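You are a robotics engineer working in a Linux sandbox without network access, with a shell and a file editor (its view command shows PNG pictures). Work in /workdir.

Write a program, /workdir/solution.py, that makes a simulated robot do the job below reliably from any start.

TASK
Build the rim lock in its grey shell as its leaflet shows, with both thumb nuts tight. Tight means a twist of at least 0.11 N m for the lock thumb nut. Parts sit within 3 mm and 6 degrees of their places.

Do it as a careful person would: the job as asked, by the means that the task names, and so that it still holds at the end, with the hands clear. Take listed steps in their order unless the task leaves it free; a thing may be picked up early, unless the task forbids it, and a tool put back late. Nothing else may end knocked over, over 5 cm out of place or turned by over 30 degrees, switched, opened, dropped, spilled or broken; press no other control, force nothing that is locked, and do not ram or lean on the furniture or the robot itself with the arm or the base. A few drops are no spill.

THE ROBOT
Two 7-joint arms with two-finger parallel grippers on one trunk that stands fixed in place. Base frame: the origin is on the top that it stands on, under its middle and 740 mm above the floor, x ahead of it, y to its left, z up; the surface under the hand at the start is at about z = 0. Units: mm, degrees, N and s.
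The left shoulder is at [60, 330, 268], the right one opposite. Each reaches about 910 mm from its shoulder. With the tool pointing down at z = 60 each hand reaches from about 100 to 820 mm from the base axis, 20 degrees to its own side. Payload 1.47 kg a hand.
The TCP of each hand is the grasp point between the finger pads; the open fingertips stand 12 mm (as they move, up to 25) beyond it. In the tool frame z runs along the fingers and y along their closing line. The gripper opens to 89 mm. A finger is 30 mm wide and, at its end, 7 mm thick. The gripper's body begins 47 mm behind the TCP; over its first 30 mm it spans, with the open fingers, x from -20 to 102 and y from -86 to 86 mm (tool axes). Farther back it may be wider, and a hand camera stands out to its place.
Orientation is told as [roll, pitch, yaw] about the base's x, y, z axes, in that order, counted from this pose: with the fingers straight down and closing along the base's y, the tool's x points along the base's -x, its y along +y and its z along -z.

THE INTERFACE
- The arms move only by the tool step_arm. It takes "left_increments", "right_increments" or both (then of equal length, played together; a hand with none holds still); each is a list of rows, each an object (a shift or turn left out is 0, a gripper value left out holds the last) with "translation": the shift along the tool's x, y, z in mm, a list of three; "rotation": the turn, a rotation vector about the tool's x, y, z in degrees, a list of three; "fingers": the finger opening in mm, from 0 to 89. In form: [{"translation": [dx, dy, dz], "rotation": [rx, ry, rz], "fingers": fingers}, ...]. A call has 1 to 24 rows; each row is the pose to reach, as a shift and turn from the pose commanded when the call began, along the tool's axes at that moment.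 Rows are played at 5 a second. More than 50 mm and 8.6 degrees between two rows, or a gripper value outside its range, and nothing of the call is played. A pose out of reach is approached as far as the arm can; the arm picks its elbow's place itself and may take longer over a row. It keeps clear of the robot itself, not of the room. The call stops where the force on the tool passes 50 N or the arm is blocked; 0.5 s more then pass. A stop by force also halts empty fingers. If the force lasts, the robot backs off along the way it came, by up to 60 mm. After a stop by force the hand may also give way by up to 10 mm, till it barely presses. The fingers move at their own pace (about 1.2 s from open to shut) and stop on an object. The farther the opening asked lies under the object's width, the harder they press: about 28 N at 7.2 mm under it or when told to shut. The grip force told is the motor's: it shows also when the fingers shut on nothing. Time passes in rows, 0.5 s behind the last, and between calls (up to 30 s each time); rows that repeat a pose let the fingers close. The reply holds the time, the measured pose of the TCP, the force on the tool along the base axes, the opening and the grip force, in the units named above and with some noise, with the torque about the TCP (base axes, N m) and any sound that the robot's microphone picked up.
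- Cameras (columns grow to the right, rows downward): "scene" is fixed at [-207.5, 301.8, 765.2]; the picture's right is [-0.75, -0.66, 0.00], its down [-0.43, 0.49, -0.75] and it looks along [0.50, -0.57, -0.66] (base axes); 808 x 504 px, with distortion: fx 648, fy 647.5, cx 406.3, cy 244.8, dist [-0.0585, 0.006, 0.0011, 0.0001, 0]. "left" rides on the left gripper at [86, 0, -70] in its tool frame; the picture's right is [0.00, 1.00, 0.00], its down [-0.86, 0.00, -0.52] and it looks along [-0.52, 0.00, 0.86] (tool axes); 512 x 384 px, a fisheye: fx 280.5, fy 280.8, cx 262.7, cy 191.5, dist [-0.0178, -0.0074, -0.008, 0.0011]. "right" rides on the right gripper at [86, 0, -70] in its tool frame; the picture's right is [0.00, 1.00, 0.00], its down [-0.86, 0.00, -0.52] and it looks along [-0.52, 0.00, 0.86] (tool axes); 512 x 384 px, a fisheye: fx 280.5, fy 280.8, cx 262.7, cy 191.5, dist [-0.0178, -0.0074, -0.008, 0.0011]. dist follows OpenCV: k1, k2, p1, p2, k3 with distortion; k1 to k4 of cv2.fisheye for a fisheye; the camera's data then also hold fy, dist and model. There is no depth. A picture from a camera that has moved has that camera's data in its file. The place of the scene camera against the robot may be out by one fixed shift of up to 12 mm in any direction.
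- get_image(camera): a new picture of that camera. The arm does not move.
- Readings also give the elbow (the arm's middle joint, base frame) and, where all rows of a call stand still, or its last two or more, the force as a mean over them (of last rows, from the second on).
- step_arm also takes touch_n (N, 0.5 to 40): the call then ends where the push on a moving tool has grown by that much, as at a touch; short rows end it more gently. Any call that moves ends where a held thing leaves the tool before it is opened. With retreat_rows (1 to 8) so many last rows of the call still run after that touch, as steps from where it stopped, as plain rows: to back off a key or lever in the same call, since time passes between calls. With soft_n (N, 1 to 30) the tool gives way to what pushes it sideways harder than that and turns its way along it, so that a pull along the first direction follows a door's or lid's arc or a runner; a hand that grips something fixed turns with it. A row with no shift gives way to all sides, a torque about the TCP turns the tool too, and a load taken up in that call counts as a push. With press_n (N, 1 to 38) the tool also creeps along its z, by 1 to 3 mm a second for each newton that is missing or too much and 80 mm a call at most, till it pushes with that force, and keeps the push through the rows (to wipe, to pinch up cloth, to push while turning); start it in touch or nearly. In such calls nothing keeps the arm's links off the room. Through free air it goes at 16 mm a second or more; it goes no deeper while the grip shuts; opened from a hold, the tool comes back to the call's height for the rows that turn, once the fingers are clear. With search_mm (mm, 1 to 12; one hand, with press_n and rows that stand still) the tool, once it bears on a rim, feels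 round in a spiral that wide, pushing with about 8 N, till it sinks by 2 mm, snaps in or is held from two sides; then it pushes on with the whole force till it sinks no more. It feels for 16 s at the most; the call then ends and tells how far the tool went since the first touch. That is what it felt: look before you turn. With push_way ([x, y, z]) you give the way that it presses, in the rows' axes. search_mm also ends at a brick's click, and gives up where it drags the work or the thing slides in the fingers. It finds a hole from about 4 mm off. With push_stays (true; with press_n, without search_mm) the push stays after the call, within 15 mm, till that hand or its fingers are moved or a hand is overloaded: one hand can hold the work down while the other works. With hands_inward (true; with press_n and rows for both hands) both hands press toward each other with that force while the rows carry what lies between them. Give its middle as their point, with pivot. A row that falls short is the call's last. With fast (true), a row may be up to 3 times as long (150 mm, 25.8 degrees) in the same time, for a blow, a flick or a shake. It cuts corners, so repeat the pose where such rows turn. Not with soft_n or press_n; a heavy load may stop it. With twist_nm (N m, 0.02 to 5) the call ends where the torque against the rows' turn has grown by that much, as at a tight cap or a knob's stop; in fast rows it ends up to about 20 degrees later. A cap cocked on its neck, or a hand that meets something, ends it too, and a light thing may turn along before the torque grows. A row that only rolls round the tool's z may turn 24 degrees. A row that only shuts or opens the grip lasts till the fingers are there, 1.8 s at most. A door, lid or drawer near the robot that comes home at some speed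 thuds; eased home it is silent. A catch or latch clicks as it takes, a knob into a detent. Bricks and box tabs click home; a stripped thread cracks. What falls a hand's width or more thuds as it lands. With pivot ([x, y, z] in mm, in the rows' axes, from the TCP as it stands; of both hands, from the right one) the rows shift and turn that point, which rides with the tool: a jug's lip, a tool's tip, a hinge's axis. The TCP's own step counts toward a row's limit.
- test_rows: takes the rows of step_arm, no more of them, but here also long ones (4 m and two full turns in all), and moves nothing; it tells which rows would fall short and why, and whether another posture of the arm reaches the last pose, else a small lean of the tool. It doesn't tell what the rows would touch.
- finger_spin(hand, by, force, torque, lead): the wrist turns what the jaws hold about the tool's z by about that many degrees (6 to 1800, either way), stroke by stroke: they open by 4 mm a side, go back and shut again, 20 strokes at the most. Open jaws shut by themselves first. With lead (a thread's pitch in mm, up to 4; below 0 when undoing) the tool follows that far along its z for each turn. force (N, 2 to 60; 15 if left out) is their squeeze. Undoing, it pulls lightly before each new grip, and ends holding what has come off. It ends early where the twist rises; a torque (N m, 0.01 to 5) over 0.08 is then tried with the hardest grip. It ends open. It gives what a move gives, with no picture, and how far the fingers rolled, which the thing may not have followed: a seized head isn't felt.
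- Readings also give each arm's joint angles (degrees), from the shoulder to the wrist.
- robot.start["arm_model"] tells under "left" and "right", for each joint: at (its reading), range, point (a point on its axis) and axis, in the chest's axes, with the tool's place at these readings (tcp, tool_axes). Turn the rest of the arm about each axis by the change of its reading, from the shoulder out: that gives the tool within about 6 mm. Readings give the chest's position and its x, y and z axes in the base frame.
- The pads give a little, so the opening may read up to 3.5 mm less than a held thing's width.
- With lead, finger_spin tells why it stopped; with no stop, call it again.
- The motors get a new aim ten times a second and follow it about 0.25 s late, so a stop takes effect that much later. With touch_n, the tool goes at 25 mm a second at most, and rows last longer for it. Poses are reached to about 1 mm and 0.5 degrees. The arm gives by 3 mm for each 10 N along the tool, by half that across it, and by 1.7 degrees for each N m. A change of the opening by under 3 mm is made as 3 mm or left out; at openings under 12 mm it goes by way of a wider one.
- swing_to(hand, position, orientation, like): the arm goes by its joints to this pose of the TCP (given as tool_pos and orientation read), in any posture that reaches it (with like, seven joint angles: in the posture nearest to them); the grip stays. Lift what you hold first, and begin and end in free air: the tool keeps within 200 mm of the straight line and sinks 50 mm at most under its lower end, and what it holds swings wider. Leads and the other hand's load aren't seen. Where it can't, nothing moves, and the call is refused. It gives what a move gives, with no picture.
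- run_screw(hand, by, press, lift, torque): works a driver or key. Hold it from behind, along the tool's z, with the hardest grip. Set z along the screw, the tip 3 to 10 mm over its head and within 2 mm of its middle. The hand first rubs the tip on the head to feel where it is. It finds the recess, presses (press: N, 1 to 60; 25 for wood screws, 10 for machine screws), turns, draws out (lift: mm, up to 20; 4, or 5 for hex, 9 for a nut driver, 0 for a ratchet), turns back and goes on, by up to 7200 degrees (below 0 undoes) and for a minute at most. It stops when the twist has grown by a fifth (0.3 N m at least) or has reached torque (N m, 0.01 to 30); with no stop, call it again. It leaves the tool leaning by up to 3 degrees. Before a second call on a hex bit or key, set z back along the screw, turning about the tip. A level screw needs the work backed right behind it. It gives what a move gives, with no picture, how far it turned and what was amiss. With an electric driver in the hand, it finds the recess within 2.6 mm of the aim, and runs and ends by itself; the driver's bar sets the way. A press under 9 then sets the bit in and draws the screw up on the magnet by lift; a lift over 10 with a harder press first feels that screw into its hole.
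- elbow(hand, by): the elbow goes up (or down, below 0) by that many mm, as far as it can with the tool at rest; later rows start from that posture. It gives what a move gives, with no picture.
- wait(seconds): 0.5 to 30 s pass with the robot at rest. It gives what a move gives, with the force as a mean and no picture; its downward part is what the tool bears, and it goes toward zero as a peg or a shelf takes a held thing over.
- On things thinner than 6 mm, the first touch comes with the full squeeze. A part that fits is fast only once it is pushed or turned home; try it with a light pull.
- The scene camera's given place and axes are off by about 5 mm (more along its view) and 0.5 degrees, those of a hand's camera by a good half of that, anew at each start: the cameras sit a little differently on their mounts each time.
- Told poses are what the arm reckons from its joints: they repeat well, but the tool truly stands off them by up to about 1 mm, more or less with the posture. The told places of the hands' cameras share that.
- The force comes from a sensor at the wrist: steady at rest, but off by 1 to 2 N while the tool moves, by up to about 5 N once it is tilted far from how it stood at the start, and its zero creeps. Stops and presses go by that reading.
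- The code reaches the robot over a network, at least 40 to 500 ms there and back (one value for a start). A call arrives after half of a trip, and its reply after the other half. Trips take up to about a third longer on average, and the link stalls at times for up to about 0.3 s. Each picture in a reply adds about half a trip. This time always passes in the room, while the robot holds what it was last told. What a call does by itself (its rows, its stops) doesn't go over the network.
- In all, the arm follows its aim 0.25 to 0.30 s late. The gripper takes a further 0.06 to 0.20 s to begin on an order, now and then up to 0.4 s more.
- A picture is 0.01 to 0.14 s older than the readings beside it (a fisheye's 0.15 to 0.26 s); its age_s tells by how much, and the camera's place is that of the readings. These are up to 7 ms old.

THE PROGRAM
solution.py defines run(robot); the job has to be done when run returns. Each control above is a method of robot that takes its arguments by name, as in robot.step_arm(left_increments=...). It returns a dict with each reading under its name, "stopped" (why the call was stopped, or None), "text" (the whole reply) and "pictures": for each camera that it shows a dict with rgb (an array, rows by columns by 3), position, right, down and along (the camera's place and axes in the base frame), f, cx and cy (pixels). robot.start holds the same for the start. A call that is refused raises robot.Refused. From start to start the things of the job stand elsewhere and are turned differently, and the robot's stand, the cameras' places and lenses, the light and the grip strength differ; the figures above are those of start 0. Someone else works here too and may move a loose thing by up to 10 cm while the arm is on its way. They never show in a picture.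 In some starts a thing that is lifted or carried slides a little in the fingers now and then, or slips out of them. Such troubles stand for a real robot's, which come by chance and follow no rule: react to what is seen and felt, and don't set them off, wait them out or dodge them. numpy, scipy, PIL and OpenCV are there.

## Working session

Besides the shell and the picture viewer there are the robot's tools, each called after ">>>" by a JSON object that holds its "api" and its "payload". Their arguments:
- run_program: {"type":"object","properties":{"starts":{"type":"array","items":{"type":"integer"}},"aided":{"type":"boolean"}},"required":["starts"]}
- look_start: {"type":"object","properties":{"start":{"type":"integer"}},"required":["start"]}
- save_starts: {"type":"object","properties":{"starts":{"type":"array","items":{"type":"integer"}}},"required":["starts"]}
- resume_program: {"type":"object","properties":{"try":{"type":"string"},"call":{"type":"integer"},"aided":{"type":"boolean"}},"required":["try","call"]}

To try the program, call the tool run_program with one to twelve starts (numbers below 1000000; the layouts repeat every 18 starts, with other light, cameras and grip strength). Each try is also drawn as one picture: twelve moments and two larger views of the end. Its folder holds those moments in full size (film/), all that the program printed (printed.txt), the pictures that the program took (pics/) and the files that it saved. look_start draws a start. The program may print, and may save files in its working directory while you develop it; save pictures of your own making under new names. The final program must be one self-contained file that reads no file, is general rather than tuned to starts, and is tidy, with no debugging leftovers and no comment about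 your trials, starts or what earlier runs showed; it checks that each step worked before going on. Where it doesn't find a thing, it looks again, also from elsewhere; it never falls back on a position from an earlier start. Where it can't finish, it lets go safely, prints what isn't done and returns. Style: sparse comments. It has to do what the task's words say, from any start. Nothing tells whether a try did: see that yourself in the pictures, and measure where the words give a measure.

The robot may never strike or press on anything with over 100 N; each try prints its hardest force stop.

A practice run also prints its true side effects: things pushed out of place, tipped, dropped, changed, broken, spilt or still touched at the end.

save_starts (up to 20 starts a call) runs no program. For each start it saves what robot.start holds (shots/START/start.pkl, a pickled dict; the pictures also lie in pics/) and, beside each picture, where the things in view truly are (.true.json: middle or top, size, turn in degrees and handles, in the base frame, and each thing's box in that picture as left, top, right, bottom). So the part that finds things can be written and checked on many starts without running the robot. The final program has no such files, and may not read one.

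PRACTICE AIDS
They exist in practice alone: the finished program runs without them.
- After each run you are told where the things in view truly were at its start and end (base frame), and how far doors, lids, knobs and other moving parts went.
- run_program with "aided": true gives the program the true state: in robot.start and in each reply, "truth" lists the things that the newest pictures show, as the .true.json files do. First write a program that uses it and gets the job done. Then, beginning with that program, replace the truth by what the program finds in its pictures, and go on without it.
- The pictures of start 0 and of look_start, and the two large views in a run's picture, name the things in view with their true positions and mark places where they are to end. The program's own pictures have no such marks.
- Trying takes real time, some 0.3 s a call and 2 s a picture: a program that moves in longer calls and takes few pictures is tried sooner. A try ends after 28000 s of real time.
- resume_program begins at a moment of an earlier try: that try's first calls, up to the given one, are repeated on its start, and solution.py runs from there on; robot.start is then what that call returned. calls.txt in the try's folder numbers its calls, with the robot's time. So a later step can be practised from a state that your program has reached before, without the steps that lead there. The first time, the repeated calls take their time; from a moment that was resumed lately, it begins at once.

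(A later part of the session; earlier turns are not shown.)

```bash
cd /workdir; cat src/a_geom.py src/b_shape.py src/c_view.py
```

```text
"""Builds the rim lock: finds each part with the hand cameras, fits a shape to it and sets it in by sight and touch."""
import functools
import itertools

import cv2
import numpy as np
from numpy.linalg import inv
from scipy import ndimage, spatial
from scipy.spatial.transform import Rotation

UP = np.array([0.0, 0.0, 1.0])
DOWN = np.diag([-1.0, 1.0, -1.0])


class Trouble(Exception):
    """A step did not work."""


class NoWay(Trouble):
    """The arm can't get there."""


# ---------------------------------------------------------------- poses

def turn(vector):
    return Rotation.from_rotvec(vector, degrees=True).as_matrix()


def turn_vector(R):
    return Rotation.from_matrix(R[:3, :3]).as_rotvec(degrees=True)


def frame(p=(0, 0, 0), R=None):
    T = np.eye(4)
    T[:3, 3] = p
    if R is not None:
        T[:3, :3] = R
    return T


def flat(x, y, z=0.0, yaw=0.0):
    return frame((x, y, z), turn([0, 0, yaw]))


def twist(v):
    return frame(v[:3], turn(v[3:]))


def untwist(T):
    return np.r_[T[:3, 3], turn_vector(T)]


def apply(T, P):
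    return np.asarray(P, float) @ T[:3, :3].T + T[:3, 3]


def moved(T, shift):
    return frame(T[:3, 3] + shift, T[:3, :3])


def raised(T, dz):
    return moved(T, UP * dz)


def wrap(a):
    return (a + 180) % 360 - 180


def bearing(v):
    return np.degrees(np.arctan2(v[1], v[0]))


def heading(a):
    return np.array([np.cos(np.radians(a)), np.sin(np.radians(a)), 0.0])


def yaw_of(T):
    return bearing(T[:3, 0])


def tilt_of(T):
    return np.degrees(np.arccos(np.clip(T[2, 2], -1, 1)))


def tool(yaw, pitch=0.0, roll=0.0):
    return Rotation.from_euler("xyz", [roll, pitch, yaw], degrees=True).as_matrix() @ DOWN


def gap(A, B):
    """Distance and angle between two poses."""
    return np.linalg.norm(A[:3, 3] - B[:3, 3]), np.linalg.norm(turn_vector(inv(A) @ B))


def unit(v):
    return v / np.maximum(np.linalg.norm(v, axis=-1, keepdims=True), 1e-9)


# ---------------------------------------------------------------- shapes

def rect(x0, x1, y0, y1):
    return [(x0, y0), (x1, y0), (x1, y1), (x0, y1)]


def circle(x, y, r, n=24):
    return [(x + r * np.cos(a), y + r * np.sin(a)) for a in np.arange(n) * 2 * np.pi / n]


def rounded(x0, x1, y0, y1, r):
    corners = [(x0 + r, y0 + r), (x1 - r, y0 + r), (x1 - r, y1 - r), (x0 + r, y1 - r)]
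    return [(x + r * np.cos(a), y + r * np.sin(a)) for k, (x, y) in enumerate(corners)
            for a in np.radians(180 + 90 * k + np.linspace(0, 90, 5))]


class Shape:
    """A rigid thing made of convex solids, with sample points along the edges that a camera can see."""

    def __init__(self, colour=None, step=2.0):
        self.colour, self.step = colour, step
        self.solids, self.corners, self.patches, self.tubes = [], [], [], []
        self.points, self.tangents = np.zeros((0, 3)), np.zeros((0, 3))

    def count(self, length):
        return max(1, int(round(length / self.step)))

    def line(self, a, b):
        a, b = np.array(a, float), np.array(b, float)
        n = self.count(np.linalg.norm(b - a))
        self.points = np.vstack([self.points, a + np.outer((np.arange(n) + 0.5) / n, b - a)])
        self.tangents = np.vstack([self.tangents, np.tile(unit(b - a), (n, 1))])
        return self

    def outline(self, poly, z):
        for a, b in zip(poly, poly[1:] + poly[:1]):
            self.line((*a, z), (*b, z))
        return self

    def ring(self, x, y, r, z):
        n = max(12, self.count(2 * np.pi * r))
        return self.outline(circle(x, y, r / np.cos(np.pi / n), n), z)

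    def painted(self, colour):
        self.colour = colour
        return self

    def patch(self, poly, z, colour):
        self.patches.append((np.c_[poly, np.full(len(poly), z)], colour))
        return self

    def solid(self, poly, z0, z1):
        p = np.array(poly, float)
        side = unit(np.roll(p, -1, 0) - p)
        normals = np.vstack([np.c_[side[:, 1], -side[:, 0], np.zeros(len(p))], UP, -UP])
        self.solids.append((normals, np.r_[np.sum(normals[:-2, :2] * p, 1), z1, -z0]))
        self.corners.append(np.vstack([np.c_[p, np.full(len(p), z)] for z in (z0, z1)]))
        self.patches.append((self.corners[-1], self.colour))
        return self

    def prism(self, poly, z0, z1, foot=True):
        self.solid(poly, z0, z1).outline(poly, z1)
        if foot:
            self.outline(poly, z0)
        if len(poly) < 7 and z1 - z0 > 5:
            for p in poly:
                self.line((*p, z0), (*p, z1))
        return self

    def box(self, x0, x1, y0, y1, z0, z1, foot=True):
        return self.prism(rect(x0, x1, y0, y1), z0, z1, foot)

    def tube(self, x, y, r, z0, z1, r1=None, ends=(True, True)):
        r1 = r if r1 is None else r1
        self.tubes.append((x, y, r, z0, r1, z1, self.count(z1 - z0)))
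        for k in range(1 if r1 == r else 3):
            a, b = (0, 1) if r1 == r else (k / 3, (k + 1) / 3)
            self.solid(circle(x, y, min(r + (r1 - r) * a, r + (r1 - r) * b), 12), z0 + (z1 - z0) * a, z0 + (z1 - z0) * b)
        for show, radius, z in zip(ends, (r, r1), (z0, z1)):
            if show:
                self.ring(x, y, radius, z)
        return self

    def edges(self, eye):
        """Edge points and their tangents, with the outlines of round pieces as seen from eye."""
        points, tangents = [self.points], [self.tangents]
        for x, y, r0, z0, r1, z1, n in self.tubes:
            d = np.hypot(eye[0] - x, eye[1] - y)
            c = (r0 + (r1 - r0) * (eye[2] - z0) / (z1 - z0)) / max(d, 1e-6)
            if abs(c) < 0.97:
                for side in (1, -1):
                    u = heading(bearing(eye - (x, y, 0)) + side * np.degrees(np.arccos(c)))
                    a, b = (x, y, z0) + u * r0, (x, y, z1) + u * r1
                    points.append(a + np.outer((np.arange(n) + 0.5) / n, b - a))
                    tangents.append(np.tile(unit(b - a), (n, 1)))
        return np.vstack(points), np.vstack(tangents)

    def hides(self, P, eye, margin=-0.12):
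        """Which of the points P are behind or inside this shape, seen from eye (all in its own frame)."""
        hidden = np.zeros(len(P), bool)
        for normals, offsets in self.solids:
            room = offsets + margin - P @ normals.T
            rate = (eye - P) @ normals.T
            rate[np.abs(rate) < 1e-9] = 1e-9
            t = room / rate
            hidden |= np.where(rate < 0, t, 0).max(1).clip(0) < np.where(rate > 0, t, 1).min(1).clip(None, 1)
        return hidden

    def depth(self, P):
        """Roughly the distance of the points from the shape; below 0 inside."""
        return np.min([(P @ normals.T - offsets).max(1) for normals, offsets in self.solids], 0)

    def skin(self, step):
        """Points all over the solids, about step apart."""
        points = []
        for corners in self.corners:
            poly, z0, z1 = corners[:len(corners) // 2, :2], corners[0, 2], corners[-1, 2]
            rim = np.vstack([np.linspace(a, b, int(np.linalg.norm(b - a) / step) + 1, endpoint=False)
                             for a, b in zip(poly, np.roll(poly, -1, 0))])
            points += [np.c_[rim, np.full(len(rim), z)] for z in np.linspace(z0, z1, int((z1 - z0) / step) + 2)]
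            inner = np.mgrid[tuple(slice(low + step / 2, high, step) for low, high in zip(poly.min(0), poly.max(0)))].reshape(2, -1).T
            inner = inner[[cv2.pointPolygonTest(poly.astype(np.float32), tuple(p), False) > 0 for p in inner]]
            points += [np.c_[inner, np.full(len(inner), z)] for z in (z0, z1)]
        return np.vstack(points)

    @property
    def vertices(self):
        return np.vstack(self.corners)


# ---------------------------------------------------------------- pictures

def reach_of_tips(width):
    """How far the fingertips stand beyond the TCP at this opening."""
    return np.sqrt(55.0 ** 2 - (width / 2 - 9.0) ** 2) - 30.0


@functools.cache
def hand_shape(width):
    """The hand at this opening: fingers, their ribs and their linkages; then body, wrist, camera and bracket."""
    tip, shape = reach_of_tips(width), Shape()
    for inner, outer, x, z0, z1 in ((0, 7, 14.3, 43, 0), (6, 14.4, 12, 43, 7.8), (0, 20, 16, 78, 42), (18, 44, 16, 105, 54)):
        for side in (1, -1):
            y0, y1 = sorted((side * (width / 2 + inner), side * (width / 2 + outer)))
            shape.solid(rect(-x, x, y0, y1), tip - z0, tip - z1)
    shape.solid(rect(-36, 36, -56, 56), -150, -51).solid(circle(0, 0, 54, 8), -300, -150)
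    return shape.solid(rect(72, 110, -16, 16), -105, -62).solid(rect(30, 100, -12, 12), -145, -88)


CAMERA = frame((86, 0, -70), turn([0, -31.1, 0]) @ turn([0, 0, 90]))


class View:
    """A picture from a hand's camera. mount is the camera's error on its bracket, shared by all its pictures."""

    def __init__(self, picture, mount, hand, width):
        self.rgb = picture["rgb"]
        self.image = cv2.GaussianBlur(self.rgb.astype(np.float32), (0, 0), 0.6)
        self.told = hand @ CAMERA
        self.focal = np.array([picture["f"], picture["fy"]])
        self.centre = np.array([picture["cx"], picture["cy"]])
        self.dist = np.array(picture["dist"], float)
        self.mount, self.hand, self.width = mount, hand, width
        self.slack = np.zeros(6)
        self.clear = self.clear_pixels()
        self.colours = None

    @property
    def pose(self):
        return self.told @ twist(self.mount + self.slack)

    @property
    def eye(self):
        return self.pose[:3, 3]

    def pixels(self, P, pose=None):
        q = apply(inv(self.pose if pose is None else pose), P)
        k, r = self.dist, np.maximum(np.hypot(q[..., 0], q[..., 1]), 1e-9)
        a = np.minimum(np.arctan2(r, q[..., 2]), 1.3)
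        a2 = a * a
        scale = a * (1 + a2 * (k[0] + a2 * (k[1] + a2 * (k[2] + a2 * k[3])))) / r
        return self.centre + self.focal * q[..., :2] * scale[..., None]

    def clear_pixels(self):
        """The pixels that show neither the lens's rim nor the hand itself."""
        h, w = self.rgb.shape[:2]
        v, u = np.mgrid[:h, :w]
        hidden = (np.hypot(u - self.centre[0], v - self.centre[1]) > self.focal[0] * 0.95).astype(np.uint8)
        hidden[[0, -1]] = hidden[:, [0, -1]] = 1
        for block in hand_shape(round(self.width)).corners[:8] + [np.array([(x, y, -56) for x in (-30, 24) for y in (-60, 60)])]:
            cv2.fillConvexPoly(hidden, cv2.convexHull(self.pixels(apply(self.hand, block)).round().astype(np.int32)), 1)
        return 1 - cv2.dilate(hidden, np.ones((5, 5), np.uint8))

    def without(self, clouds):
        """The clear pixels that none of the clouds of points covers."""
        clear = self.clear.copy()
        for points in clouds:
            points = points[(points - self.eye) @ self.pose[:3, 2] > 10]
            if len(points) > 2:
                hull = cv2.convexHull(self.pixels(points).round().astype(np.int32))
                cv2.polylines(cv2.fillConvexPoly(clear, hull, 0), [hull], True, 0, 3)
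        return clear

    def shows(self, uv, clear=None):
        h, w = self.clear.shape
        clear = self.clear if clear is None else clear
        return clear[uv[..., 1].round().astype(int).clip(0, h - 1), uv[..., 0].round().astype(int).clip(0, w - 1)] > 0

    def sample(self, uv, image=None):
        grid = uv.reshape(len(uv), -1, 2).astype(np.float32)
        image = self.image if image is None else image
        out = cv2.remap(image, grid[..., 0], grid[..., 1], cv2.INTER_LINEAR, borderMode=cv2.BORDER_REPLICATE)
        return out.reshape(uv.shape[:-1] + image.shape[2:])

    def visible(self, P, things):
        """Which world points are in the picture and behind none of the things, given as (shape, pose)."""
        seen = self.shows(self.pixels(P))
        for shape, T in things:
            back = inv(T)
            seen[seen] = ~shape.hides(apply(back, P[seen]), apply(back, self.eye))
        return seen

    def edges(self, shape, T, others=()):
        """The shape's visible edge points: their indices, world places, pixels and normals in the picture."""
        P, tangents = shape.edges(apply(inv(T), self.eye))
        P, tangents = apply(T, P), tangents @ T[:3, :3].T
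        index = np.flatnonzero(self.visible(P, [(shape, T), *others]))
        P = P[index]
        uv = self.pixels(P)
        along = self.pixels(P + tangents[index] * 0.2) - uv
        return index, P, uv, unit(along) @ np.array([[0.0, 1.0], [-1.0, 0.0]])

    def slopes(self, uv, normals, reach):
        """The strength of the picture's edges across the given normals, in half-pixel steps out to reach."""
        steps = np.arange(-reach - 1, reach + 1.01, 0.5)
        side = normals[:, ::-1] * (1, -1)
        grid = uv[:, None, None] + normals[:, None, None] * steps[:, None, None] + side[:, None, None] * np.array([[-1.3], [0], [1.3]])
        profile = self.sample(grid).mean(2)
        step = np.linalg.norm(profile[:, 2:] - profile[:, :-2], axis=2)
        return steps[1:-1], step / np.sqrt(profile[:, 1:-1].mean(2) / 100 + 0.15)

    def nearest_edges(self, uv, normals, reach):
        """Offset (pixels) and strength of the likeliest edge near each point."""
        steps, s = self.slopes(uv, normals, reach)
        a, b, c = s[:, :-2], s[:, 1:-1], s[:, 2:]
        merit = np.where((b >= a) & (b >= c), np.sqrt(b), 0) * np.exp(-0.5 * (steps[1:-1] / (0.7 * reach)) ** 2)
        rows, k = np.arange(len(uv)), merit.argmax(1)
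        a, b, c = a[rows, k], b[rows, k], c[rows, k]
        offset = steps[1:-1][k] + 0.25 * ((a - c) / np.minimum(a - 2 * b + c, -1e-6)).clip(-1, 1)
        return offset, np.where(merit[rows, k] > 0, b, 0)

    def pull(self, P, uv, normals):
        """How each point's pixel moves along its normal as the point moves in the world."""
        return np.stack([np.sum((self.pixels(P + 0.1 * e) - uv) * normals, 1) / 0.1 for e in np.eye(3)], 1)


# ---------------------------------------------------------------- fitting shapes to pictures

EDGE = 9.0


def motion_rows(P, pull, T):
    """Pixel motion for a small shift (mm) and turn (degrees) about the frame T, in its axes."""
    return np.hstack([pull @ T[:3, :3], np.radians(np.cross(P - T[:3, 3], pull) @ T[:3, :3])])


def robust_step(J, offsets, weights, state, sigma, scale):
    """The step that best explains the offsets, where state + step is held towards 0 with spread sigma."""
    free = sigma > 0
    J, step = J[:, free], np.zeros(len(sigma))
    for k in range(6):
        r = offsets - J @ step[free]
        w = weights / (1 + (r / (scale * (2 if k < 2 else 1))) ** 2) ** 2
        H = (J.T * w) @ J + np.diag(sigma[free] ** -2.0)
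        step[free] = np.linalg.solve(H, (J.T * w) @ offsets - state[free] * sigma[free] ** -2.0)
    return step


def edge_weight(strength):
    return strength ** 4 / (strength ** 4 + EDGE ** 4)


def fit_group(things, views, sigma, axes, others=(), reaches=(5, 3, 2, 1.5, 1.5)):
    """The common motion that lays the edges of the things on those in the views. sigma is its freedom in the axes given."""
    sigma, motion = np.array(sigma, float), np.eye(4)
    for reach in reaches:
        rows, offsets, weights = [], [], []
        group = [(shape, motion @ T) for shape, T in things]
        for view, (k, (shape, T)) in itertools.product(views, enumerate(group)):
            _, P, uv, normals = view.edges(shape, T, [*others, *group[:k], *group[k + 1:]])
            if len(P):
                offset, strength = view.nearest_edges(uv, normals, reach)
                rows.append(motion_rows(P, view.pull(P, uv, normals), motion @ axes))
                offsets.append(offset)
                weights.append(edge_weight(strength))
        if not rows:
            break
        step = robust_step(np.vstack(rows), np.concatenate(offsets), np.concatenate(weights),
                           untwist(inv(axes) @ motion @ axes), sigma, reach / 2)
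        motion = motion @ axes @ twist(step) @ inv(axes)
    return motion


def fit(shape, T, views, sigma, others=(), reaches=(5, 3, 2, 1.5, 1.5), axes=None):
    return fit_group([(shape, T)], views, sigma, T if axes is None else axes, others, reaches) @ T


def agreement(shape, T, views, others=()):
    """The share of the shape's visible edges that the pictures bear out, and how many edge points that rests on."""
    marks = [np.zeros(0)]
    for view in views:
        _, P, uv, normals = view.edges(shape, T, others)
        if len(P):
            offset, strength = view.nearest_edges(uv, normals, 2)
            marks.append(edge_weight(strength) * np.exp(-0.5 * (offset / 0.8) ** 2))
    marks = np.concatenate(marks)
    return marks.sum() / (len(marks) + 5), len(marks)


def calibrate(shape, T, views, height, reaches=(8, 6, 4, 3, 3, 2, 2, 1.5, 1.5)):
    """Fits a level shape and the camera's mount together. height is the doubt about the shape's z."""
    mount, n = views[0].mount, len(views)
    for view in views:
        view.slack[:] = 0
    for reach in reaches:
        sigma = np.r_[30, 30, height, 0, 0, 10, 4, 4, 7, [0.5] * 3, np.tile([0.25] * 3 + [0.03] * 3, n) * (reach < 2)]
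        rows, offsets, weights = [], [], []
        for i, view in enumerate(views):
            _, P, uv, normals = view.edges(shape, T)
            if not len(P):
                continue
            offset, strength = view.nearest_edges(uv, normals, reach)
            pull, J = view.pull(P, uv, normals), np.zeros((len(P), len(sigma)))
            J[:, :6] = motion_rows(P, pull, T)
            J[:, 6:12] = J[:, 12 + 6 * i:18 + 6 * i] = -motion_rows(P, pull, view.pose)
            rows.append(J)
            offsets.append(offset)
            weights.append(edge_weight(strength))
        state = np.r_[np.zeros(6), mount, np.concatenate([view.slack for view in views])]
        step = robust_step(np.vstack(rows), np.concatenate(offsets), np.concatenate(weights), state, sigma, reach / 2)
        T = T @ twist(step[:6])
        mount += step[6:12]
        for i, view in enumerate(views):
            view.slack += step[12 + 6 * i:18 + 6 * i]
    return T
```

```bash
cd /workdir; cat src/d_colour.py src/d_parts.py src/d_table.py
```

```text
# ---------------------------------------------------------------- finding things by colour

TABLE, BRASS, COPPER, RED, GREY, DARK, WOOD, PAPER, BARE = range(9)


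def ramp(x, low, high):
    return np.clip((x - low) / (high - low), 0, 1)


def tones(view):
    """Red against green, blue against green and brightness, as logarithms."""
    r, g, b = np.moveaxis(np.log(cv2.GaussianBlur(view.image, (0, 0), 0.6) + 2), 2, 0)
    return r - g, b - g, g


def table_tint(views):
    """The commonest tint in the views."""
    bins, counts = np.linspace(-0.6, 0.4, 201), 0
    for view in views:
        red, blue, light = tones(view)
        use = (view.clear > 0) & (light > 3.7) & (light < 5.3)
        counts = counts + np.histogram2d(red[use], blue[use], (bins, bins))[0]
    return bins[list(np.unravel_index(ndimage.gaussian_filter(counts, 3).argmax(), counts.shape))] + 0.0025


def colours(view, tint):
    """For each pixel, how well it matches each of the colours, from 0 to 255. They are judged against the table."""
    if view.colours is None:
        red, blue, light = tones(view)
        table = (view.clear > 0) & (np.hypot(red - tint[0], blue - tint[1]) < 0.05) & (light > 3.5)
        own = [np.median(x[table]) for x in (red, blue, light)] if table.sum() > 3000 else [*tint, 4.8]
        red, blue, light = red - own[0], blue - own[1], light - own[2]
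        glare = ramp(view.image[..., :2].min(2), 225, 250)
        brass = ramp(-blue - red, 0.06, 0.24) * ramp(blue, -1.7, -1.35)
        view.colours = (255 * np.dstack([
            ramp(np.hypot(red, blue), 0.14, 0.06) * (1 - glare),
            np.maximum(brass, 0.8 * glare),
            np.maximum(ramp(red, 0.5, 0.66) * ramp(-blue, 0.2, 0.35), ramp(view.image[..., 0], 215, 245) * ramp(red + blue, 0.05, 0.12) * ramp(red, 0.2, 0.3)),
            ramp(np.minimum(red, red + 1.5 * blue), 0.18, 0.45),
            ramp(np.minimum(red, blue), 0.015, 0.055) * ramp(red, 0.35, 0.22),
            ramp(-light, 0.6, 1.1),
            ramp(red, 0.12, 0.22) * ramp(-blue, 0.02, 0.1) * (1 - brass),
            ramp(red, 0.04, 0.08) * ramp(red, 0.3, 0.2) * ramp(blue, -0.06, 0.0) * ramp(light, 0.0, 0.2)])).astype(np.uint8)
    return view.colours


class Chart:
    """The colours on a level plane, put together from the views that look most nearly straight down on each spot.

    BARE is high where any view shows the table. What the known clouds of points cover is left out.
    """

    def __init__(self, views, tint, low, high, z, cell, known=()):
        self.cell = cell
        x, y = np.meshgrid(np.arange(low[0], high[0], cell), np.arange(low[1], high[1], cell))
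        self.points = np.dstack([x, y, np.full_like(x, z)]).astype(np.float32)
        total, weights, bare = np.zeros((*x.shape, 8), np.float32), np.zeros(x.shape, np.float32), np.zeros(x.shape, np.float32)
        for view in views:
            reach = 2 * (view.eye[2] - z)
            box = np.ix_(np.abs(y[:, 0] - view.eye[1]) < reach, np.abs(x[0] - view.eye[0]) < reach)
            points = self.points[box]
            if points.size:
                uv, ray = view.pixels(points), view.eye - points
                distance = np.linalg.norm(ray, axis=2)
                seen = view.shows(uv, view.without(known)) & (ray[..., 2] > 0.45 * distance)
                found = view.sample(uv, colours(view, tint)) / np.float32(255)
                weight = (seen * (ray[..., 2] / distance) ** 6 * (300 / distance) ** 4).astype(np.float32)
                total[box] += found * weight[..., None]
                weights[box] += weight
                bare[box] = np.maximum(bare[box], cv2.blur(found[..., TABLE] * seen, (2, 2)))
        self.seen = weights > 0
        self.layers = [*np.moveaxis(total / np.maximum(weights, 1e-12)[..., None], 2, 0).copy(), bare]

    def matches(self, shape, poses, count=4):
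        """The best places for the shape in any of these poses about the origin, as (score, pose), best first."""
        best, which = np.full(self.seen.shape, -1.0, np.float32), np.zeros(self.seen.shape, int)
        for k, T in enumerate(poses):
            score = sum(cv2.filter2D(self.layers[colour], -1, kernel, borderType=cv2.BORDER_CONSTANT)
                        for colour, kernel in stencil(shape, T, self.cell).items())
            which[score > best] = k
            best = np.maximum(best, score)
        rows, columns = np.nonzero((best == ndimage.maximum_filter(best, int(16 / self.cell) + 1)) & (best > 0.1))
        order = np.argsort(-best[rows, columns])[:count]
        return [(best[i, j], moved(poses[which[i, j]], self.points[i, j] * (1, 1, 0))) for i, j in zip(rows[order], columns[order])]


def paint(size, outlines):
    """A map of colour + 1 from (pixels, colour) pairs, the later over the earlier; 0 is nothing and 10 any colour."""
    labels = np.zeros(size, np.uint8)
    for pixels, colour in outlines:
        cv2.fillConvexPoly(labels, cv2.convexHull((pixels * 16).round().astype(np.int32)), 10 if colour is None else colour + 1, shift=4)
    return labels


def rewards(labels, near, far):
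    """Weights for each colour that reward a painted map's look and punish its main colour in the halo from near to far."""
    away = cv2.distanceTransform((labels == 0).astype(np.uint8), cv2.DIST_L2, 3)
    halo = (away > near) & (away < far)
    halo = halo / np.float32(max(halo.sum(), 1))
    areas = {colour: np.sum(labels == colour + 1) for colour in range(9) if np.any(labels == colour + 1)}
    total = sum(area ** 0.5 for area in areas.values())
    weights = {colour: (labels == colour + 1) / np.float32(area ** 0.5 * total) for colour, area in areas.items()}
    if areas:
        weights[max(areas, key=areas.get)] -= 0.8 * halo
    return weights, halo


def stencil(shape, T, cell, fine=3):
    """The rewards for the shape as seen from above, about the origin."""
    patches = sorted(((apply(T, P), colour) for P, colour in shape.patches), key=lambda patch: patch[0][:, 2].max())
    half = int(max(np.abs(P[:, :2]).max() for P, _ in patches) / cell + 9 / cell) + 1
    size = 2 * half + 1
    labels = paint((size * fine, size * fine), [((P[:, :2] / cell + half + 0.5) * fine - 0.5, colour) for P, colour in patches])
    weights, halo = rewards(labels, 2.5 * fine / cell, 8 * fine / cell)
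    body = (labels > 0) & (labels != BARE + 1)
    weights[BARE] = weights.get(BARE, 0.35 * halo) - body * 0.7 / body.sum()
    return {colour: cv2.resize(weight.astype(np.float32), (size, size), interpolation=cv2.INTER_AREA) * fine ** 2
            for colour, weight in weights.items()}


def likeness(shape, T, view, tint, known=()):
    """How well the view's colours fit the shape at T, and on how many pixels that rests."""
    eye = apply(inv(T), view.eye)
    patches = sorted(shape.patches, key=lambda patch: np.sign(eye[2]) * patch[0][:, 2].max())
    labels = paint(view.clear.shape, [(view.pixels(apply(T, P)), colour) for P, colour in patches])
    x, y, w, h = cv2.boundingRect(labels)
    box = np.s_[max(y - 16, 0):y + h + 16, max(x - 16, 0):x + w + 16]
    labels, clear = labels[box], view.without(known)[box]
    scale = view.focal[0] / np.linalg.norm(eye)
    found = colours(view, tint)[box] * clear[..., None]
    score = sum(np.sum(found[..., colour] * weight) for colour, weight in rewards(labels, 1 + 1.5 * scale, 2 + 5 * scale)[0].items())
    body = (labels > 0) & (labels < 10)
    return score / 255, body.sum() * (np.sum(clear[body]) / max(body.sum(), 1)) ** 4


# ---------------------------------------------------------------- the kit
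# The shell's frame: origin in the middle of its floor, x away from the faceplate, y towards the latch.

STUDS = ((-40.1, 3.0), (58.1, -28.0))


def shell_shape():
    shape = Shape(WOOD, 3).box(-100, 100, -75, 75, -21.5, -5)
    for x, side in itertools.product((-48, 48), (1, -1)):
        shape.solid(rect(x - 14, x + 14, *sorted((side * 56, side * 70))), -5, 5)
    shape.painted(GREY).solid(rect(-78, 78, -56, 56), -5, 0).solid(rect(75.1, 78, -56, 56), 0, 20)
    for side in (1, -1):
        shape.solid(rect(-75, 78, *sorted((side * 53.1, side * 56))), 0, 20)
        shape.line((78, side * 56, -5), (78, side * 56, 20)).line((-28, side * 56, -5), (28, side * 56, -5))
        shape.line((side * 78, -56, -5), (side * 78, 56, -5))
        shape.box(-21.7, -12.3, *sorted((33.1 + side * 4.6, 33.1 + side * 7.4)), 0, 5.5, False)
        shape.box(44.5, 75, *sorted((33.1 + side * 5.7, 33.1 + side * 8.5)), 0, 5.5, False)
    for x, y in ((78, 56), (75.1, 53.1)):
        shape.line((-75, -y, 20), (x, -y, 20)).line((x, -y, 20), (x, y, 20)).line((-75, y, 20), (x, y, 20))
    shape.ring(12, 4, 12.7, 5).ring(12, 4, 10.05, 5).tube(16, -28, 2.1, 0, 18, ends=(False, True))
    for x, y in STUDS:
        shape.tube(x, y, 4.3, 0, 20, ends=(True, False)).tube(x, y, 2.8, 20, 31, ends=(False, False))
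    for y0, y1 in ((-56, -42.8), (-13.2, 23.2), (42.9, 56)):
        shape.painted(BRASS).box(-78, -75.1, y0, y1, -2, 20, False)
    return shape


def leaflet_shape():
    """The sheet leans back on its stand; the frame lies in the middle of its lower edge."""
    shape = Shape(PAPER, 8).patch(rect(-231, 231, -20, 60), 0, BARE).patch(rect(-213, 213, -2, 188), 1, None)
    shape.patch(rect(-211, 211, 0, 60), 2, PAPER)
    for a, b in itertools.pairwise([(-211, 0, 0), (211, 0, 0), (211, 148, 268), (-211, 148, 268), (-211, 0, 0)]):
        shape.line(a, b)
    return shape


def leaflet_skin():
    face = [(x, 0.55 * z - 2, z) for x in np.linspace(-213, 213, 43) for z in np.linspace(0, 272, 32)]
    ends = [(x, y, z) for x in (-213, 213) for z in np.linspace(0, 272, 28) for y in np.arange(0.55 * z, 195, 10)]
    return np.array(face + ends + [(x, 195, z) for x in np.linspace(-213, 213, 29) for z in np.linspace(0, 272, 19)])


def dead_bolt_shape():
    shape = Shape(BRASS).box(-53.3, -14.9, -13.8, 13.8, 0, 16.5).box(-14.9, 53.6, -12.1, 12.1, 0, 2.9)
    return shape.ring(46.6, 0, 3.2, 2.9).painted(None).tube(4.8, -0.3, 2, 2.9, 16.5)


def lever_shape(colour, outer, inner):
    shape = Shape(colour).prism(rounded(-33.15, 33.15, -12.1, 12.1, 5.2), 0, 3)
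    for hole in (circle(23.1, 0, 3.3, 12), rect(-23.9, -14.25, *outer), rect(-4.7, 2.7, *inner)):
        shape.outline(hole, 3).patch(hole, 3.01, None)
    return shape


def latch_shape():
    shape = Shape(BRASS).prism([(-62.1, -8.9), (-32.3, -8.9), (-32.3, 8.9), (-50.4, 8.9)], 0, 16.5)
    return shape.box(-32.3, 61.9, -4.05, 4.05, 0.4, 11.7).box(54.1, 61.9, -16.9, -4.05, 0.4, 11.7)


def spring_shape():
    shape = Shape(RED, 1.5).box(-16.8, -13.2, -4.8, 4.8, 0, 9.6).box(13.2, 16.8, -4.8, 4.8, 0, 9.6)
    return shape.painted(None).solid(rect(-13.2, 13.2, -3, 3), 2, 8)


def follower_shape():
    body = rounded(-9.15, 9.15, -9.15, 9.15, 5)[:5] + circle(0, 0, 9.15, 20)[15:] + circle(0, 0, 9.15, 20)[:6] + rounded(-9.15, 9.15, -9.15, 9.15, 5)[15:]
    shape = Shape(GREY, 1.5).prism(body, 0, 19.7, False).outline(rect(-4.3, 4.3, -4.3, 4.3), 19.7)
    shape.solid(rect(-2.7, 2.7, 8.5, 22.2), 8, 16.3).outline(rect(-2.7, 2.7, 8.5, 22.2), 16.3)
    return shape.patch(rect(-4.3, 4.3, -4.3, 4.3), 19.71, DARK)


def cover_shape():
    shape = Shape(GREY, 3).box(-78.2, 78.2, -56.2, 56.2, 0, 2.8, False)
    for x, y in STUDS:
        shape.ring(x, y, 2.5, 2.8)
    return shape.painted(BRASS).tube(12, 4, 16.1, 2.8, 16).ring(12, 4, 6.6, 16).patch(circle(12, 4, 6.6), 16.01, None)


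def nut_shape():
    shape = Shape(BRASS, 1.5).tube(0, 0, 9.65, 4.8, 14).solid(circle(0, 0, 6, 8), 0, 4.8)
    return shape.ring(0, 0, 2.2, 14).patch(circle(0, 0, 2.5), 14.01, DARK)


def knob_shape():
    shape = Shape(None).box(-3.9, 3.9, -3.9, 3.9, 0, 31.8).painted(BRASS).tube(0, 0, 10.7, 31.8, 45, ends=(True, False))
    return shape.tube(0, 0, 19.4, 51.4, 60.8, 23.4).tube(0, 0, 23.4, 60.8, 71, 20.1, (False, True)).solid(circle(0, 0, 12, 8), 71, 75)


AROUND = tuple(range(0, 360, 15))


class Grip:
    """A way to hold a part: where, across which direction and how wide.

    The fingertips hold at the height tip; where floor is given they first feel for that height. spare is the room a
    side to let go with in the shell; a grip without it only serves to fetch the part.
    """

    def __init__(self, x, y, across, width, floor, tip, spare=None, turns=(0, 180)):
        self.x, self.y, self.across, self.width = x, y, across, width
        self.floor, self.tip, self.spare, self.turns = floor, tip, spare, turns

    def hold(self, extra, lean):
        """The tool's pose in the part's frame. A leaning finger takes the part near its lowest corner."""
        R = tool(self.across - 90 + extra, lean)
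        edge = np.array([14.0 * np.sign(-R[2, 0]), 0, 0]) if lean else np.zeros(3)
        corner = np.array([self.x, self.y, self.tip]) + R @ edge * (1, 1, 0) * (1 - min(abs(lean) / 45, 0.6))
        return frame(corner - R @ (edge + (0, 0, reach_of_tips(self.width))), R)


class Part:
    """A part of the kit, and where it is thought to be.

    face is the height that shows most from above, period the turn after which it looks the same, drop how far above
    its seat the hand has to let it go, and tilts how far from level it may lie.
    """

    def __init__(self, name, shape, face, seat=np.eye(4), grips=(), period=360, heights=(0,), drop=0.0, tilts=0.0, doubts=(0, 180)):
        self.name, self.shape, self.face, self.seat, self.grips = name, shape, face, seat, grips
        self.period, self.drop, self.tilts, self.doubts = period, drop, tilts, doubts
        self.rests = [flat(0, 0, z) for z in heights]
        self.skin = shape.skin(3.0)
        self.centre, self.length = (self.skin.min(0) + self.skin.max(0)) / 2, np.ptp(self.skin[:, :2], axis=0).max()
        self.clears = (33 if seat[2, 3] > 18 else 36 if period == 90 else 20) - seat[2, 3]
        self.pose, self.seated = None, False

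    @property
    def thing(self):
        return self.shape, self.pose

    @property
    def middle(self):
        return apply(self.pose, self.centre)

    @property
    def cloud(self):
        return apply(self.pose, np.vstack([self.shape.vertices, self.skin[::25]]))

    @property
    def is_nut(self):
        return self.period == 1

    def seats(self):
        """The poses in the shell's frame that all look the same."""
        return [self.seat @ flat(0, 0, 0, a) for a in range(0, 360, max(self.period, 15))]


def kit():
    """The parts in the leaflet's order."""
    parts = [Part("dead bolt", dead_bolt_shape(), 10, flat(-30.6, -28),
                  [Grip(-34.1, 0, 0, 39, None, 9.8, 3.5), Grip(-28, 0, 90, 27.8, 0, 3)])]
    for k, (name, colour, outer, inner) in enumerate((("brass", BRASS, (-2.9, 4.9), (-2.6, 6.6)), ("black", DARK, (-3.7, 3.1), (-5.6, 3.9)),
                                                      ("copper", COPPER, (-2.9, 3.4), (-4.3, 5.2)))):
        seat = flat(16, -28, 3 * k + 3, (np.mean(outer) + 0.4) * 1.35) @ flat(-23.1, 0)
        grips = [Grip(-1, 0, 90, 24.3, 0, 0.3, 3), Grip(0, 0, 0, 66.4, 0, 0.3)]
        parts.append(Part(f"{name} lever", lever_shape(colour, outer, inner), 3, seat, grips, heights=(16, 0), drop=9.3 - 3 * k))
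    parts += [Part("latch bolt", latch_shape(), 11, flat(-26.7, 33.1), [Grip(-13, 0, 90, 8.2, 0, 2, 1.9)]),
              Part("latch spring", spring_shape(), 8, flat(55.8, 33.1), [Grip(0, 0, 90, 9.7, 0, 4.6, 1.5), Grip(0, 0, 0, 33.8, 0, 1)],
                   180, drop=1.2, doubts=(0,)),
              Part("follower", follower_shape(), 18, flat(12, 4), [Grip(0, -2.5, 0, 18.3, 0, 13, 2.5), Grip(0, 6.5, 90, 31.3, 0, 4)],
                   doubts=(0, 90, 180, 270)),
              Part("cover", cover_shape(), 3, flat(0, 0, 20), [Grip(12, 4, 18, 32.2, 2.8, 4, 5, AROUND)], heights=(8,), tilts=6)]
    parts += [Part(f"{name} thumb nut", nut_shape(), 12, flat(x, y, 22.8), [Grip(0, 0, 0, 19.3, 0, 3.5, 4, AROUND)], 1, drop=4.7, doubts=(0,))
              for name, (x, y) in zip(("first", "second"), STUDS)]
    return parts + [Part("knob", knob_shape(), 64, flat(12, 4, 4.5), [Grip(0, 0, 0, 46.8, None, 47, 6, AROUND)], 90, doubts=(0, 30, 60))]
```

```bash
cd /workdir; cat src/e_arm.py src/f_bench.py
```

```text
# ---------------------------------------------------------------- the arms

def wrist_turn(base, T):
    """The tool's turn away from the wrist's middle, at which the camera is on the side away from the shoulder."""
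    axis = np.cross(UP, -T[:3, 2])
    upright = turn(-unit(axis) * np.degrees(np.arccos(np.clip(-T[2, 2], -1, 1)))) @ T[:3, :3]
    return wrap(bearing(upright[:, 0]) - bearing(T[:3, 3] - 150 * T[:3, 2] - base))


class Link:
    """The connection to the robot, with its newest readings."""

    def __init__(self, robot):
        self.robot, self.readings = robot, robot.start

    def call(self, name, **arguments):
        self.readings = getattr(self.robot, name)(**arguments)
        return self.readings


class Arm:
    """One arm: its kinematics, its moves and its camera. aim is the pose last commanded."""

    def __init__(self, link, name):
        self.link, self.name = link, name
        start = link.robot.start
        model, chest = start["arm_model"][name], frame(start["chest position"], np.array(start["chest axes"]).T)
        self.zero, self.limits = np.array(model["at"]), np.array(model["range"])
        self.pivots, self.axes = apply(chest, model["point"]), unit(np.array(model["axis"]) @ chest[:3, :3].T)
        self.home = chest @ frame(model["tcp"], Rotation.from_matrix(np.array(model["tool_axes"]).T).as_matrix())
        self.base = self.pivots[0] * (1, 1, 0)
        self.sense = np.sign(self.axes[0, 2])
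        self.mount = np.zeros(6)
        self.aim = self.pose

    def read(self, key):
        return self.link.readings[f"{self.name}_{key}"]

    @property
    def pose(self):
        roll, pitch, yaw = self.read("orientation")
        return frame(self.read("tool_pos"), tool(yaw, pitch, roll))

    @property
    def width(self):
        return self.read("gripper_width")

    @property
    def joints(self):
        return np.array(self.read("joint angles"))

    @property
    def force(self):
        return np.array(self.link.readings.get(f"{self.name}_mean force", self.read("ft_force")))

    def forward(self, q):
        """The tool's pose at these joint angles, with the joints' places and axes."""
        T, pivots, axes = np.eye(4), [], []
        for R, pivot, axis in zip(turn(self.axes * (q - self.zero)[:, None]), self.pivots, self.axes):
            pivots.append(apply(T, pivot))
            axes.append(T[:3, :3] @ axis)
            T = T @ frame(pivot - R @ pivot, R)
        return T @ self.home, np.array(pivots), np.array(axes)

    def posture(self, T):
        """Joint angles for this pose with the elbow up and every joint off its end, or None."""
        azimuth = bearing(T[:3, 3] - 150 * T[:3, 2] - self.base)
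        q = np.array([azimuth * self.sense, 0, 0, 125, 0, 55, -wrist_turn(self.base, T) * self.sense])
        free = [0, 1, 3, 4, 5, 6]
        for _ in range(40):
            at, pivots, axes = self.forward(q)
            error = np.r_[T[:3, 3] - at[:3, 3], 4 * turn_vector(T[:3, :3] @ at[:3, :3].T)]
            if np.abs(error).max() < 0.2:
                low, high = (self.limits + [[10, -10], [8, -8], [0, 0], [42, -2.5], [95, -95], [108, -20], [22, -22]]).T
                return q if np.all((low < q) & (q < high)) else None
            J = np.vstack([np.radians(np.cross(axes, at[:3, 3] - pivots)).T, 4 * axes.T])[:, free]
            step = np.linalg.solve(J.T @ J + 0.02 * np.eye(6), J.T @ error)
            q[free] += step * min(1, 25 / np.abs(step).max())
        return None

    def rows(self, poses, fingers=None):
        rows = []
        for T in poses:
            step = untwist(inv(self.aim) @ T)
            rows.append({"translation": step[:3].tolist(), "rotation": step[3:].tolist()})
            if fingers is not None:
                rows[-1]["fingers"] = float(np.clip(fingers, 0, 89))
        return rows

    def play(self, poses, fingers=None, **options):
        """Moves through the poses. Returns why it was stopped, if it was."""
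        for k in range(0, len(poses), 24):
            part = poses[k:k + 24]
            reply = self.link.call("step_arm", **{f"{self.name}_increments": self.rows(part, fingers)}, **options)
            distance, angle = gap(self.pose, part[-1])
            if (reply["stopped"] and "changed by" not in reply["stopped"]) or "thud" in reply["text"] or (not reply["stopped"] and (distance > 12 or angle > 3)): note("  STOP", reply["stopped"], distance, angle, self.pose[:3, 3], self.width, [l for l in reply["text"].split("\n") if "sound" in l or "thud" in l])  # DEBUG
            if reply["stopped"] or distance > 12 or angle > 3 or "press_n" in options:
                self.aim = self.pose
                return reply["stopped"] or ("fell short" if "press_n" not in options else None)
            self.aim = part[-1]
        return None

    def path(self, T, step):
        shift, spin = T[:3, 3] - self.aim[:3, 3], turn_vector(inv(self.aim) @ T)
        n = int(np.ceil(max(np.linalg.norm(shift) / step, np.linalg.norm(spin) / 7, 1e-3)))
        return [frame(self.aim[:3, 3] + shift * k / n, self.aim[:3, :3] @ turn(spin * k / n)) for k in range(1, n + 1)]

    def line(self, T, fingers=None, step=25, rest=1, **options):
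        return self.play(self.path(T, step) + [T] * rest, fingers, **options)

    def toward(self, T):
        """The aim that puts the tool at T, given how far it stands off its aim now."""
        return T @ inv(self.pose) @ self.aim

    def settle(self, T):
        for _ in range(3):
            distance, angle = gap(self.pose, T)
            if (distance < 0.2 and angle < 0.25) or self.line(self.toward(T), step=3, touch_n=8):
                break

    def feel(self, T, step=2.0, force=3.0):
        """Goes gently to T. True if it touched something on the way."""
        return bool(self.line(self.toward(T), step=step, touch_n=force))

    def grip(self, width, rows=2):
        self.play([self.aim] * rows, width)

    def swing(self, T, q):
        angles = Rotation.from_matrix(T[:3, :3] @ DOWN).as_euler("xyz", degrees=True)
        reply = self.link.call("swing_to", hand=self.name, position=T[:3, 3].tolist(), orientation=angles.tolist(), like=q.tolist())
        if reply["stopped"]: note("  SWING STOP", reply["stopped"], self.pose[:3, 3], self.width, [l for l in reply["text"].split("\n") if "sound" in l or "thud" in l])  # DEBUG
        self.aim = self.pose if reply["stopped"] or gap(self.pose, T)[0] > 4 else T
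        return reply["stopped"]

    def look(self):
        self.link.call("wait", seconds=0.5)
        reply = self.link.robot.get_image(camera=self.name)
        log_view(self, reply)  # DEBUG
        return View(reply["pictures"][self.name], self.mount, self.pose, self.width)


def viewing(point, R, distance, slant=31.0):
    """The tool pose, turned as R, whose camera has the point at this distance, slant degrees off the tool's z."""
    ray = np.array([-np.sin(np.radians(slant)), 0, np.cos(np.radians(slant))])
    return frame(point - R @ (CAMERA[:3, 3] + ray * distance), R)


# ---------------------------------------------------------------- the bench and the ways across it

def column(x, y, radius, top):
    return np.array([(*p, z) for p in circle(x, y, radius, 40) for z in np.arange(0, top, 10)])


def room_for(T, width, points):
    """The hand's distance from the nearest of the points, up to 40 mm."""
    q = apply(inv(T), points)
    q = q[(np.abs(q[:, 0] - 28) < 125) & (np.abs(q[:, 1]) < 130) & (q[:, 2] < 65) & (q[:, 2] > -340)]
    return min(hand_shape(round(width)).depth(q).min(), 40.0) if len(q) else 40.0


def lowest(T, width, first=0):
    """The height of the hand's lowest corner, counting its solids from this one on."""
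    return apply(T, np.vstack(hand_shape(round(width)).corners[first:]))[:, 2].min()


def backed(T, distance):
    return T @ frame((0, 0, -distance))


class Bench:
    """What is known of the things on the bench, and safe moves of the working arm among them."""

    def __init__(self, robot):
        self.link = Link(robot)
        self.arm, self.idle = Arm(self.link, "right"), Arm(self.link, "left")
        self.parts = kit()
        self.shell = Part("shell", shell_shape(), 0)
        self.posts = [np.vstack([column(0, 0, 58, 25), column(0, 0, 45, 420)])] + [column(*arm.base[:2], 66, 300) for arm in (self.arm, self.idle)]
        self.tall, self.blocks, self.views, self.tint = [], np.zeros((0, 3)), [], None
        self.held, self.inside, self.table = None, None, 0.0
        self.named = {part.name: part for part in self.parts}

    def located(self, *but):
        return [part for part in (self.shell, *self.parts) if part.pose is not None and part is not self.held and part not in but]

    def things(self, *but):
        return [part.thing for part in self.located(*but)]

    def obstacles(self, *but):
        return np.vstack([points[points[:, 2] < top] for points, top in zip(self.posts, (420, 150, 300))] + self.tall +
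                         [self.blocks] + [apply(part.pose, part.skin) for part in self.located(*but)])

    def is_free(self, T, points, margin, floor=0.0):
        """Whether the hand, with what it holds, keeps this far from the points and stays above floor."""
        if lowest(T, self.arm.width) < floor or room_for(T, self.arm.width, points) < margin:
            return False
        if self.held is None:
            return True
        pose = T @ self.inside
        q = apply(inv(pose), points)
        q = q[np.linalg.norm(q, axis=1) < 150]
        return apply(pose, self.held.shape.vertices)[:, 2].min() > floor and (not len(q) or self.held.shape.depth(q).min() > margin)

    def can_work_at(self, T):
        return self.arm.posture(T) is not None and self.arm.posture(backed(T, 45)) is not None

    def swing_is_free(self, q0, q1, points):
        steps = int(np.abs(q1 - q0)[:6].max() / 2.5 + abs(q1[6] - q0[6]) / 15) + 2
        return all(self.is_free(self.arm.forward(q0 + (q1 - q0) * k / steps)[0], points, 9, 50) for k in range(1, steps))

    def stations(self, poses):
        return [(T, q) for T, q in ((T, self.arm.posture(T)) for T in poses) if q is not None]

    def shaft(self, T):
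        """Poses straight behind T, along the fingers."""
        return self.stations(backed(T, (z - T[2, 3]) / -T[2, 2]) for z in (110, 150) if z > T[2, 3] + 10 and T[2, 2] < -0.6)

    def heights(self, T):
        """Upright poses high above T, or as near that as the trunk allows."""
        base, spin = self.arm.base, wrist_turn(self.arm.base, T)
        azimuth, radius = bearing(T[:3, 3] - base), np.linalg.norm(T[:2, 3] - base[:2])
        return self.stations(frame(base + heading(a) * np.clip(radius, 240, 560 - z / 2) + UP * z, tool(a + 180 + spin))
                             for z in (200, 330) for a in {azimuth, min(azimuth, 50)})

    def travel(self, T):
        """Takes the hand to T, a pose in free air, by the lowest way that is clear."""
        arm, points = self.arm, self.obstacles()
        distance, angle = gap(arm.aim, T)
        if distance < 40 and angle < 12:
            return self.move(T)
        starts, ends, points = [(arm.aim, arm.joints)] + self.shaft(arm.aim), self.stations([T]), points[points[:, 2] > 25][::2]
        if not ends:
            raise NoWay("out of reach")
        here, there = self.heights(arm.aim), self.heights(T)
        is_clear = functools.cache(lambda q0, q1: self.swing_is_free(np.array(q0), np.array(q1), points))
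        middles = [()] + [(high,) for high in here + there] + list(itertools.product(here, there))
        routes = [(start, *middle, end) for start in starts for middle in middles for end in ends + self.shaft(T)]
        for route in sorted(routes, key=lambda route: sum(pose[2, 3] for pose, _ in route)):
            if all(is_clear(tuple(a[1]), tuple(b[1])) for a, b in itertools.pairwise(route)):
                if route[0] is not starts[0]:
                    self.move(route[0][0], rest=0)
                for pose, q in route[1:]:
                    if not self.hop(pose, q):
                        raise NoWay("the arm can't swing that way")
                return self.move(T) if gap(arm.aim, T)[0] > 1 else None
        raise NoWay("no clear way")

    def hop(self, T, q):
        try:
            if self.arm.swing(T, q):
                raise Trouble("stopped on the way")
        except self.link.robot.Refused:
            return False
        return True

    def move(self, T, rest=1, **options):
        if self.arm.line(T, rest=rest, **options):
            raise Trouble("stopped on the way")

    def views_from(self, poses):
        """Views from those of the poses that the hand can get to."""
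        for T in poses:
            try:
                self.travel(T)
            except NoWay:
                continue
            yield self.arm.look()

    def viewpoints(self, point, distance, points, slant=25):
        """Reachable poses that show the point from well clear of everything, by their wrist turn and lean."""
        out = bearing(point - self.arm.base)
        for spin, lean in itertools.product((0, 45, -45, 90, -90, 130, -130), (0, 15, -15, -30)):
            R = turn(heading(out + 90) * -lean) @ tool(out + 180 + spin)
            T = viewing(point, R, distance, slant)
            if self.arm.posture(T) is not None and self.is_free(T, points, 15, 60):
                yield spin, lean, T
```

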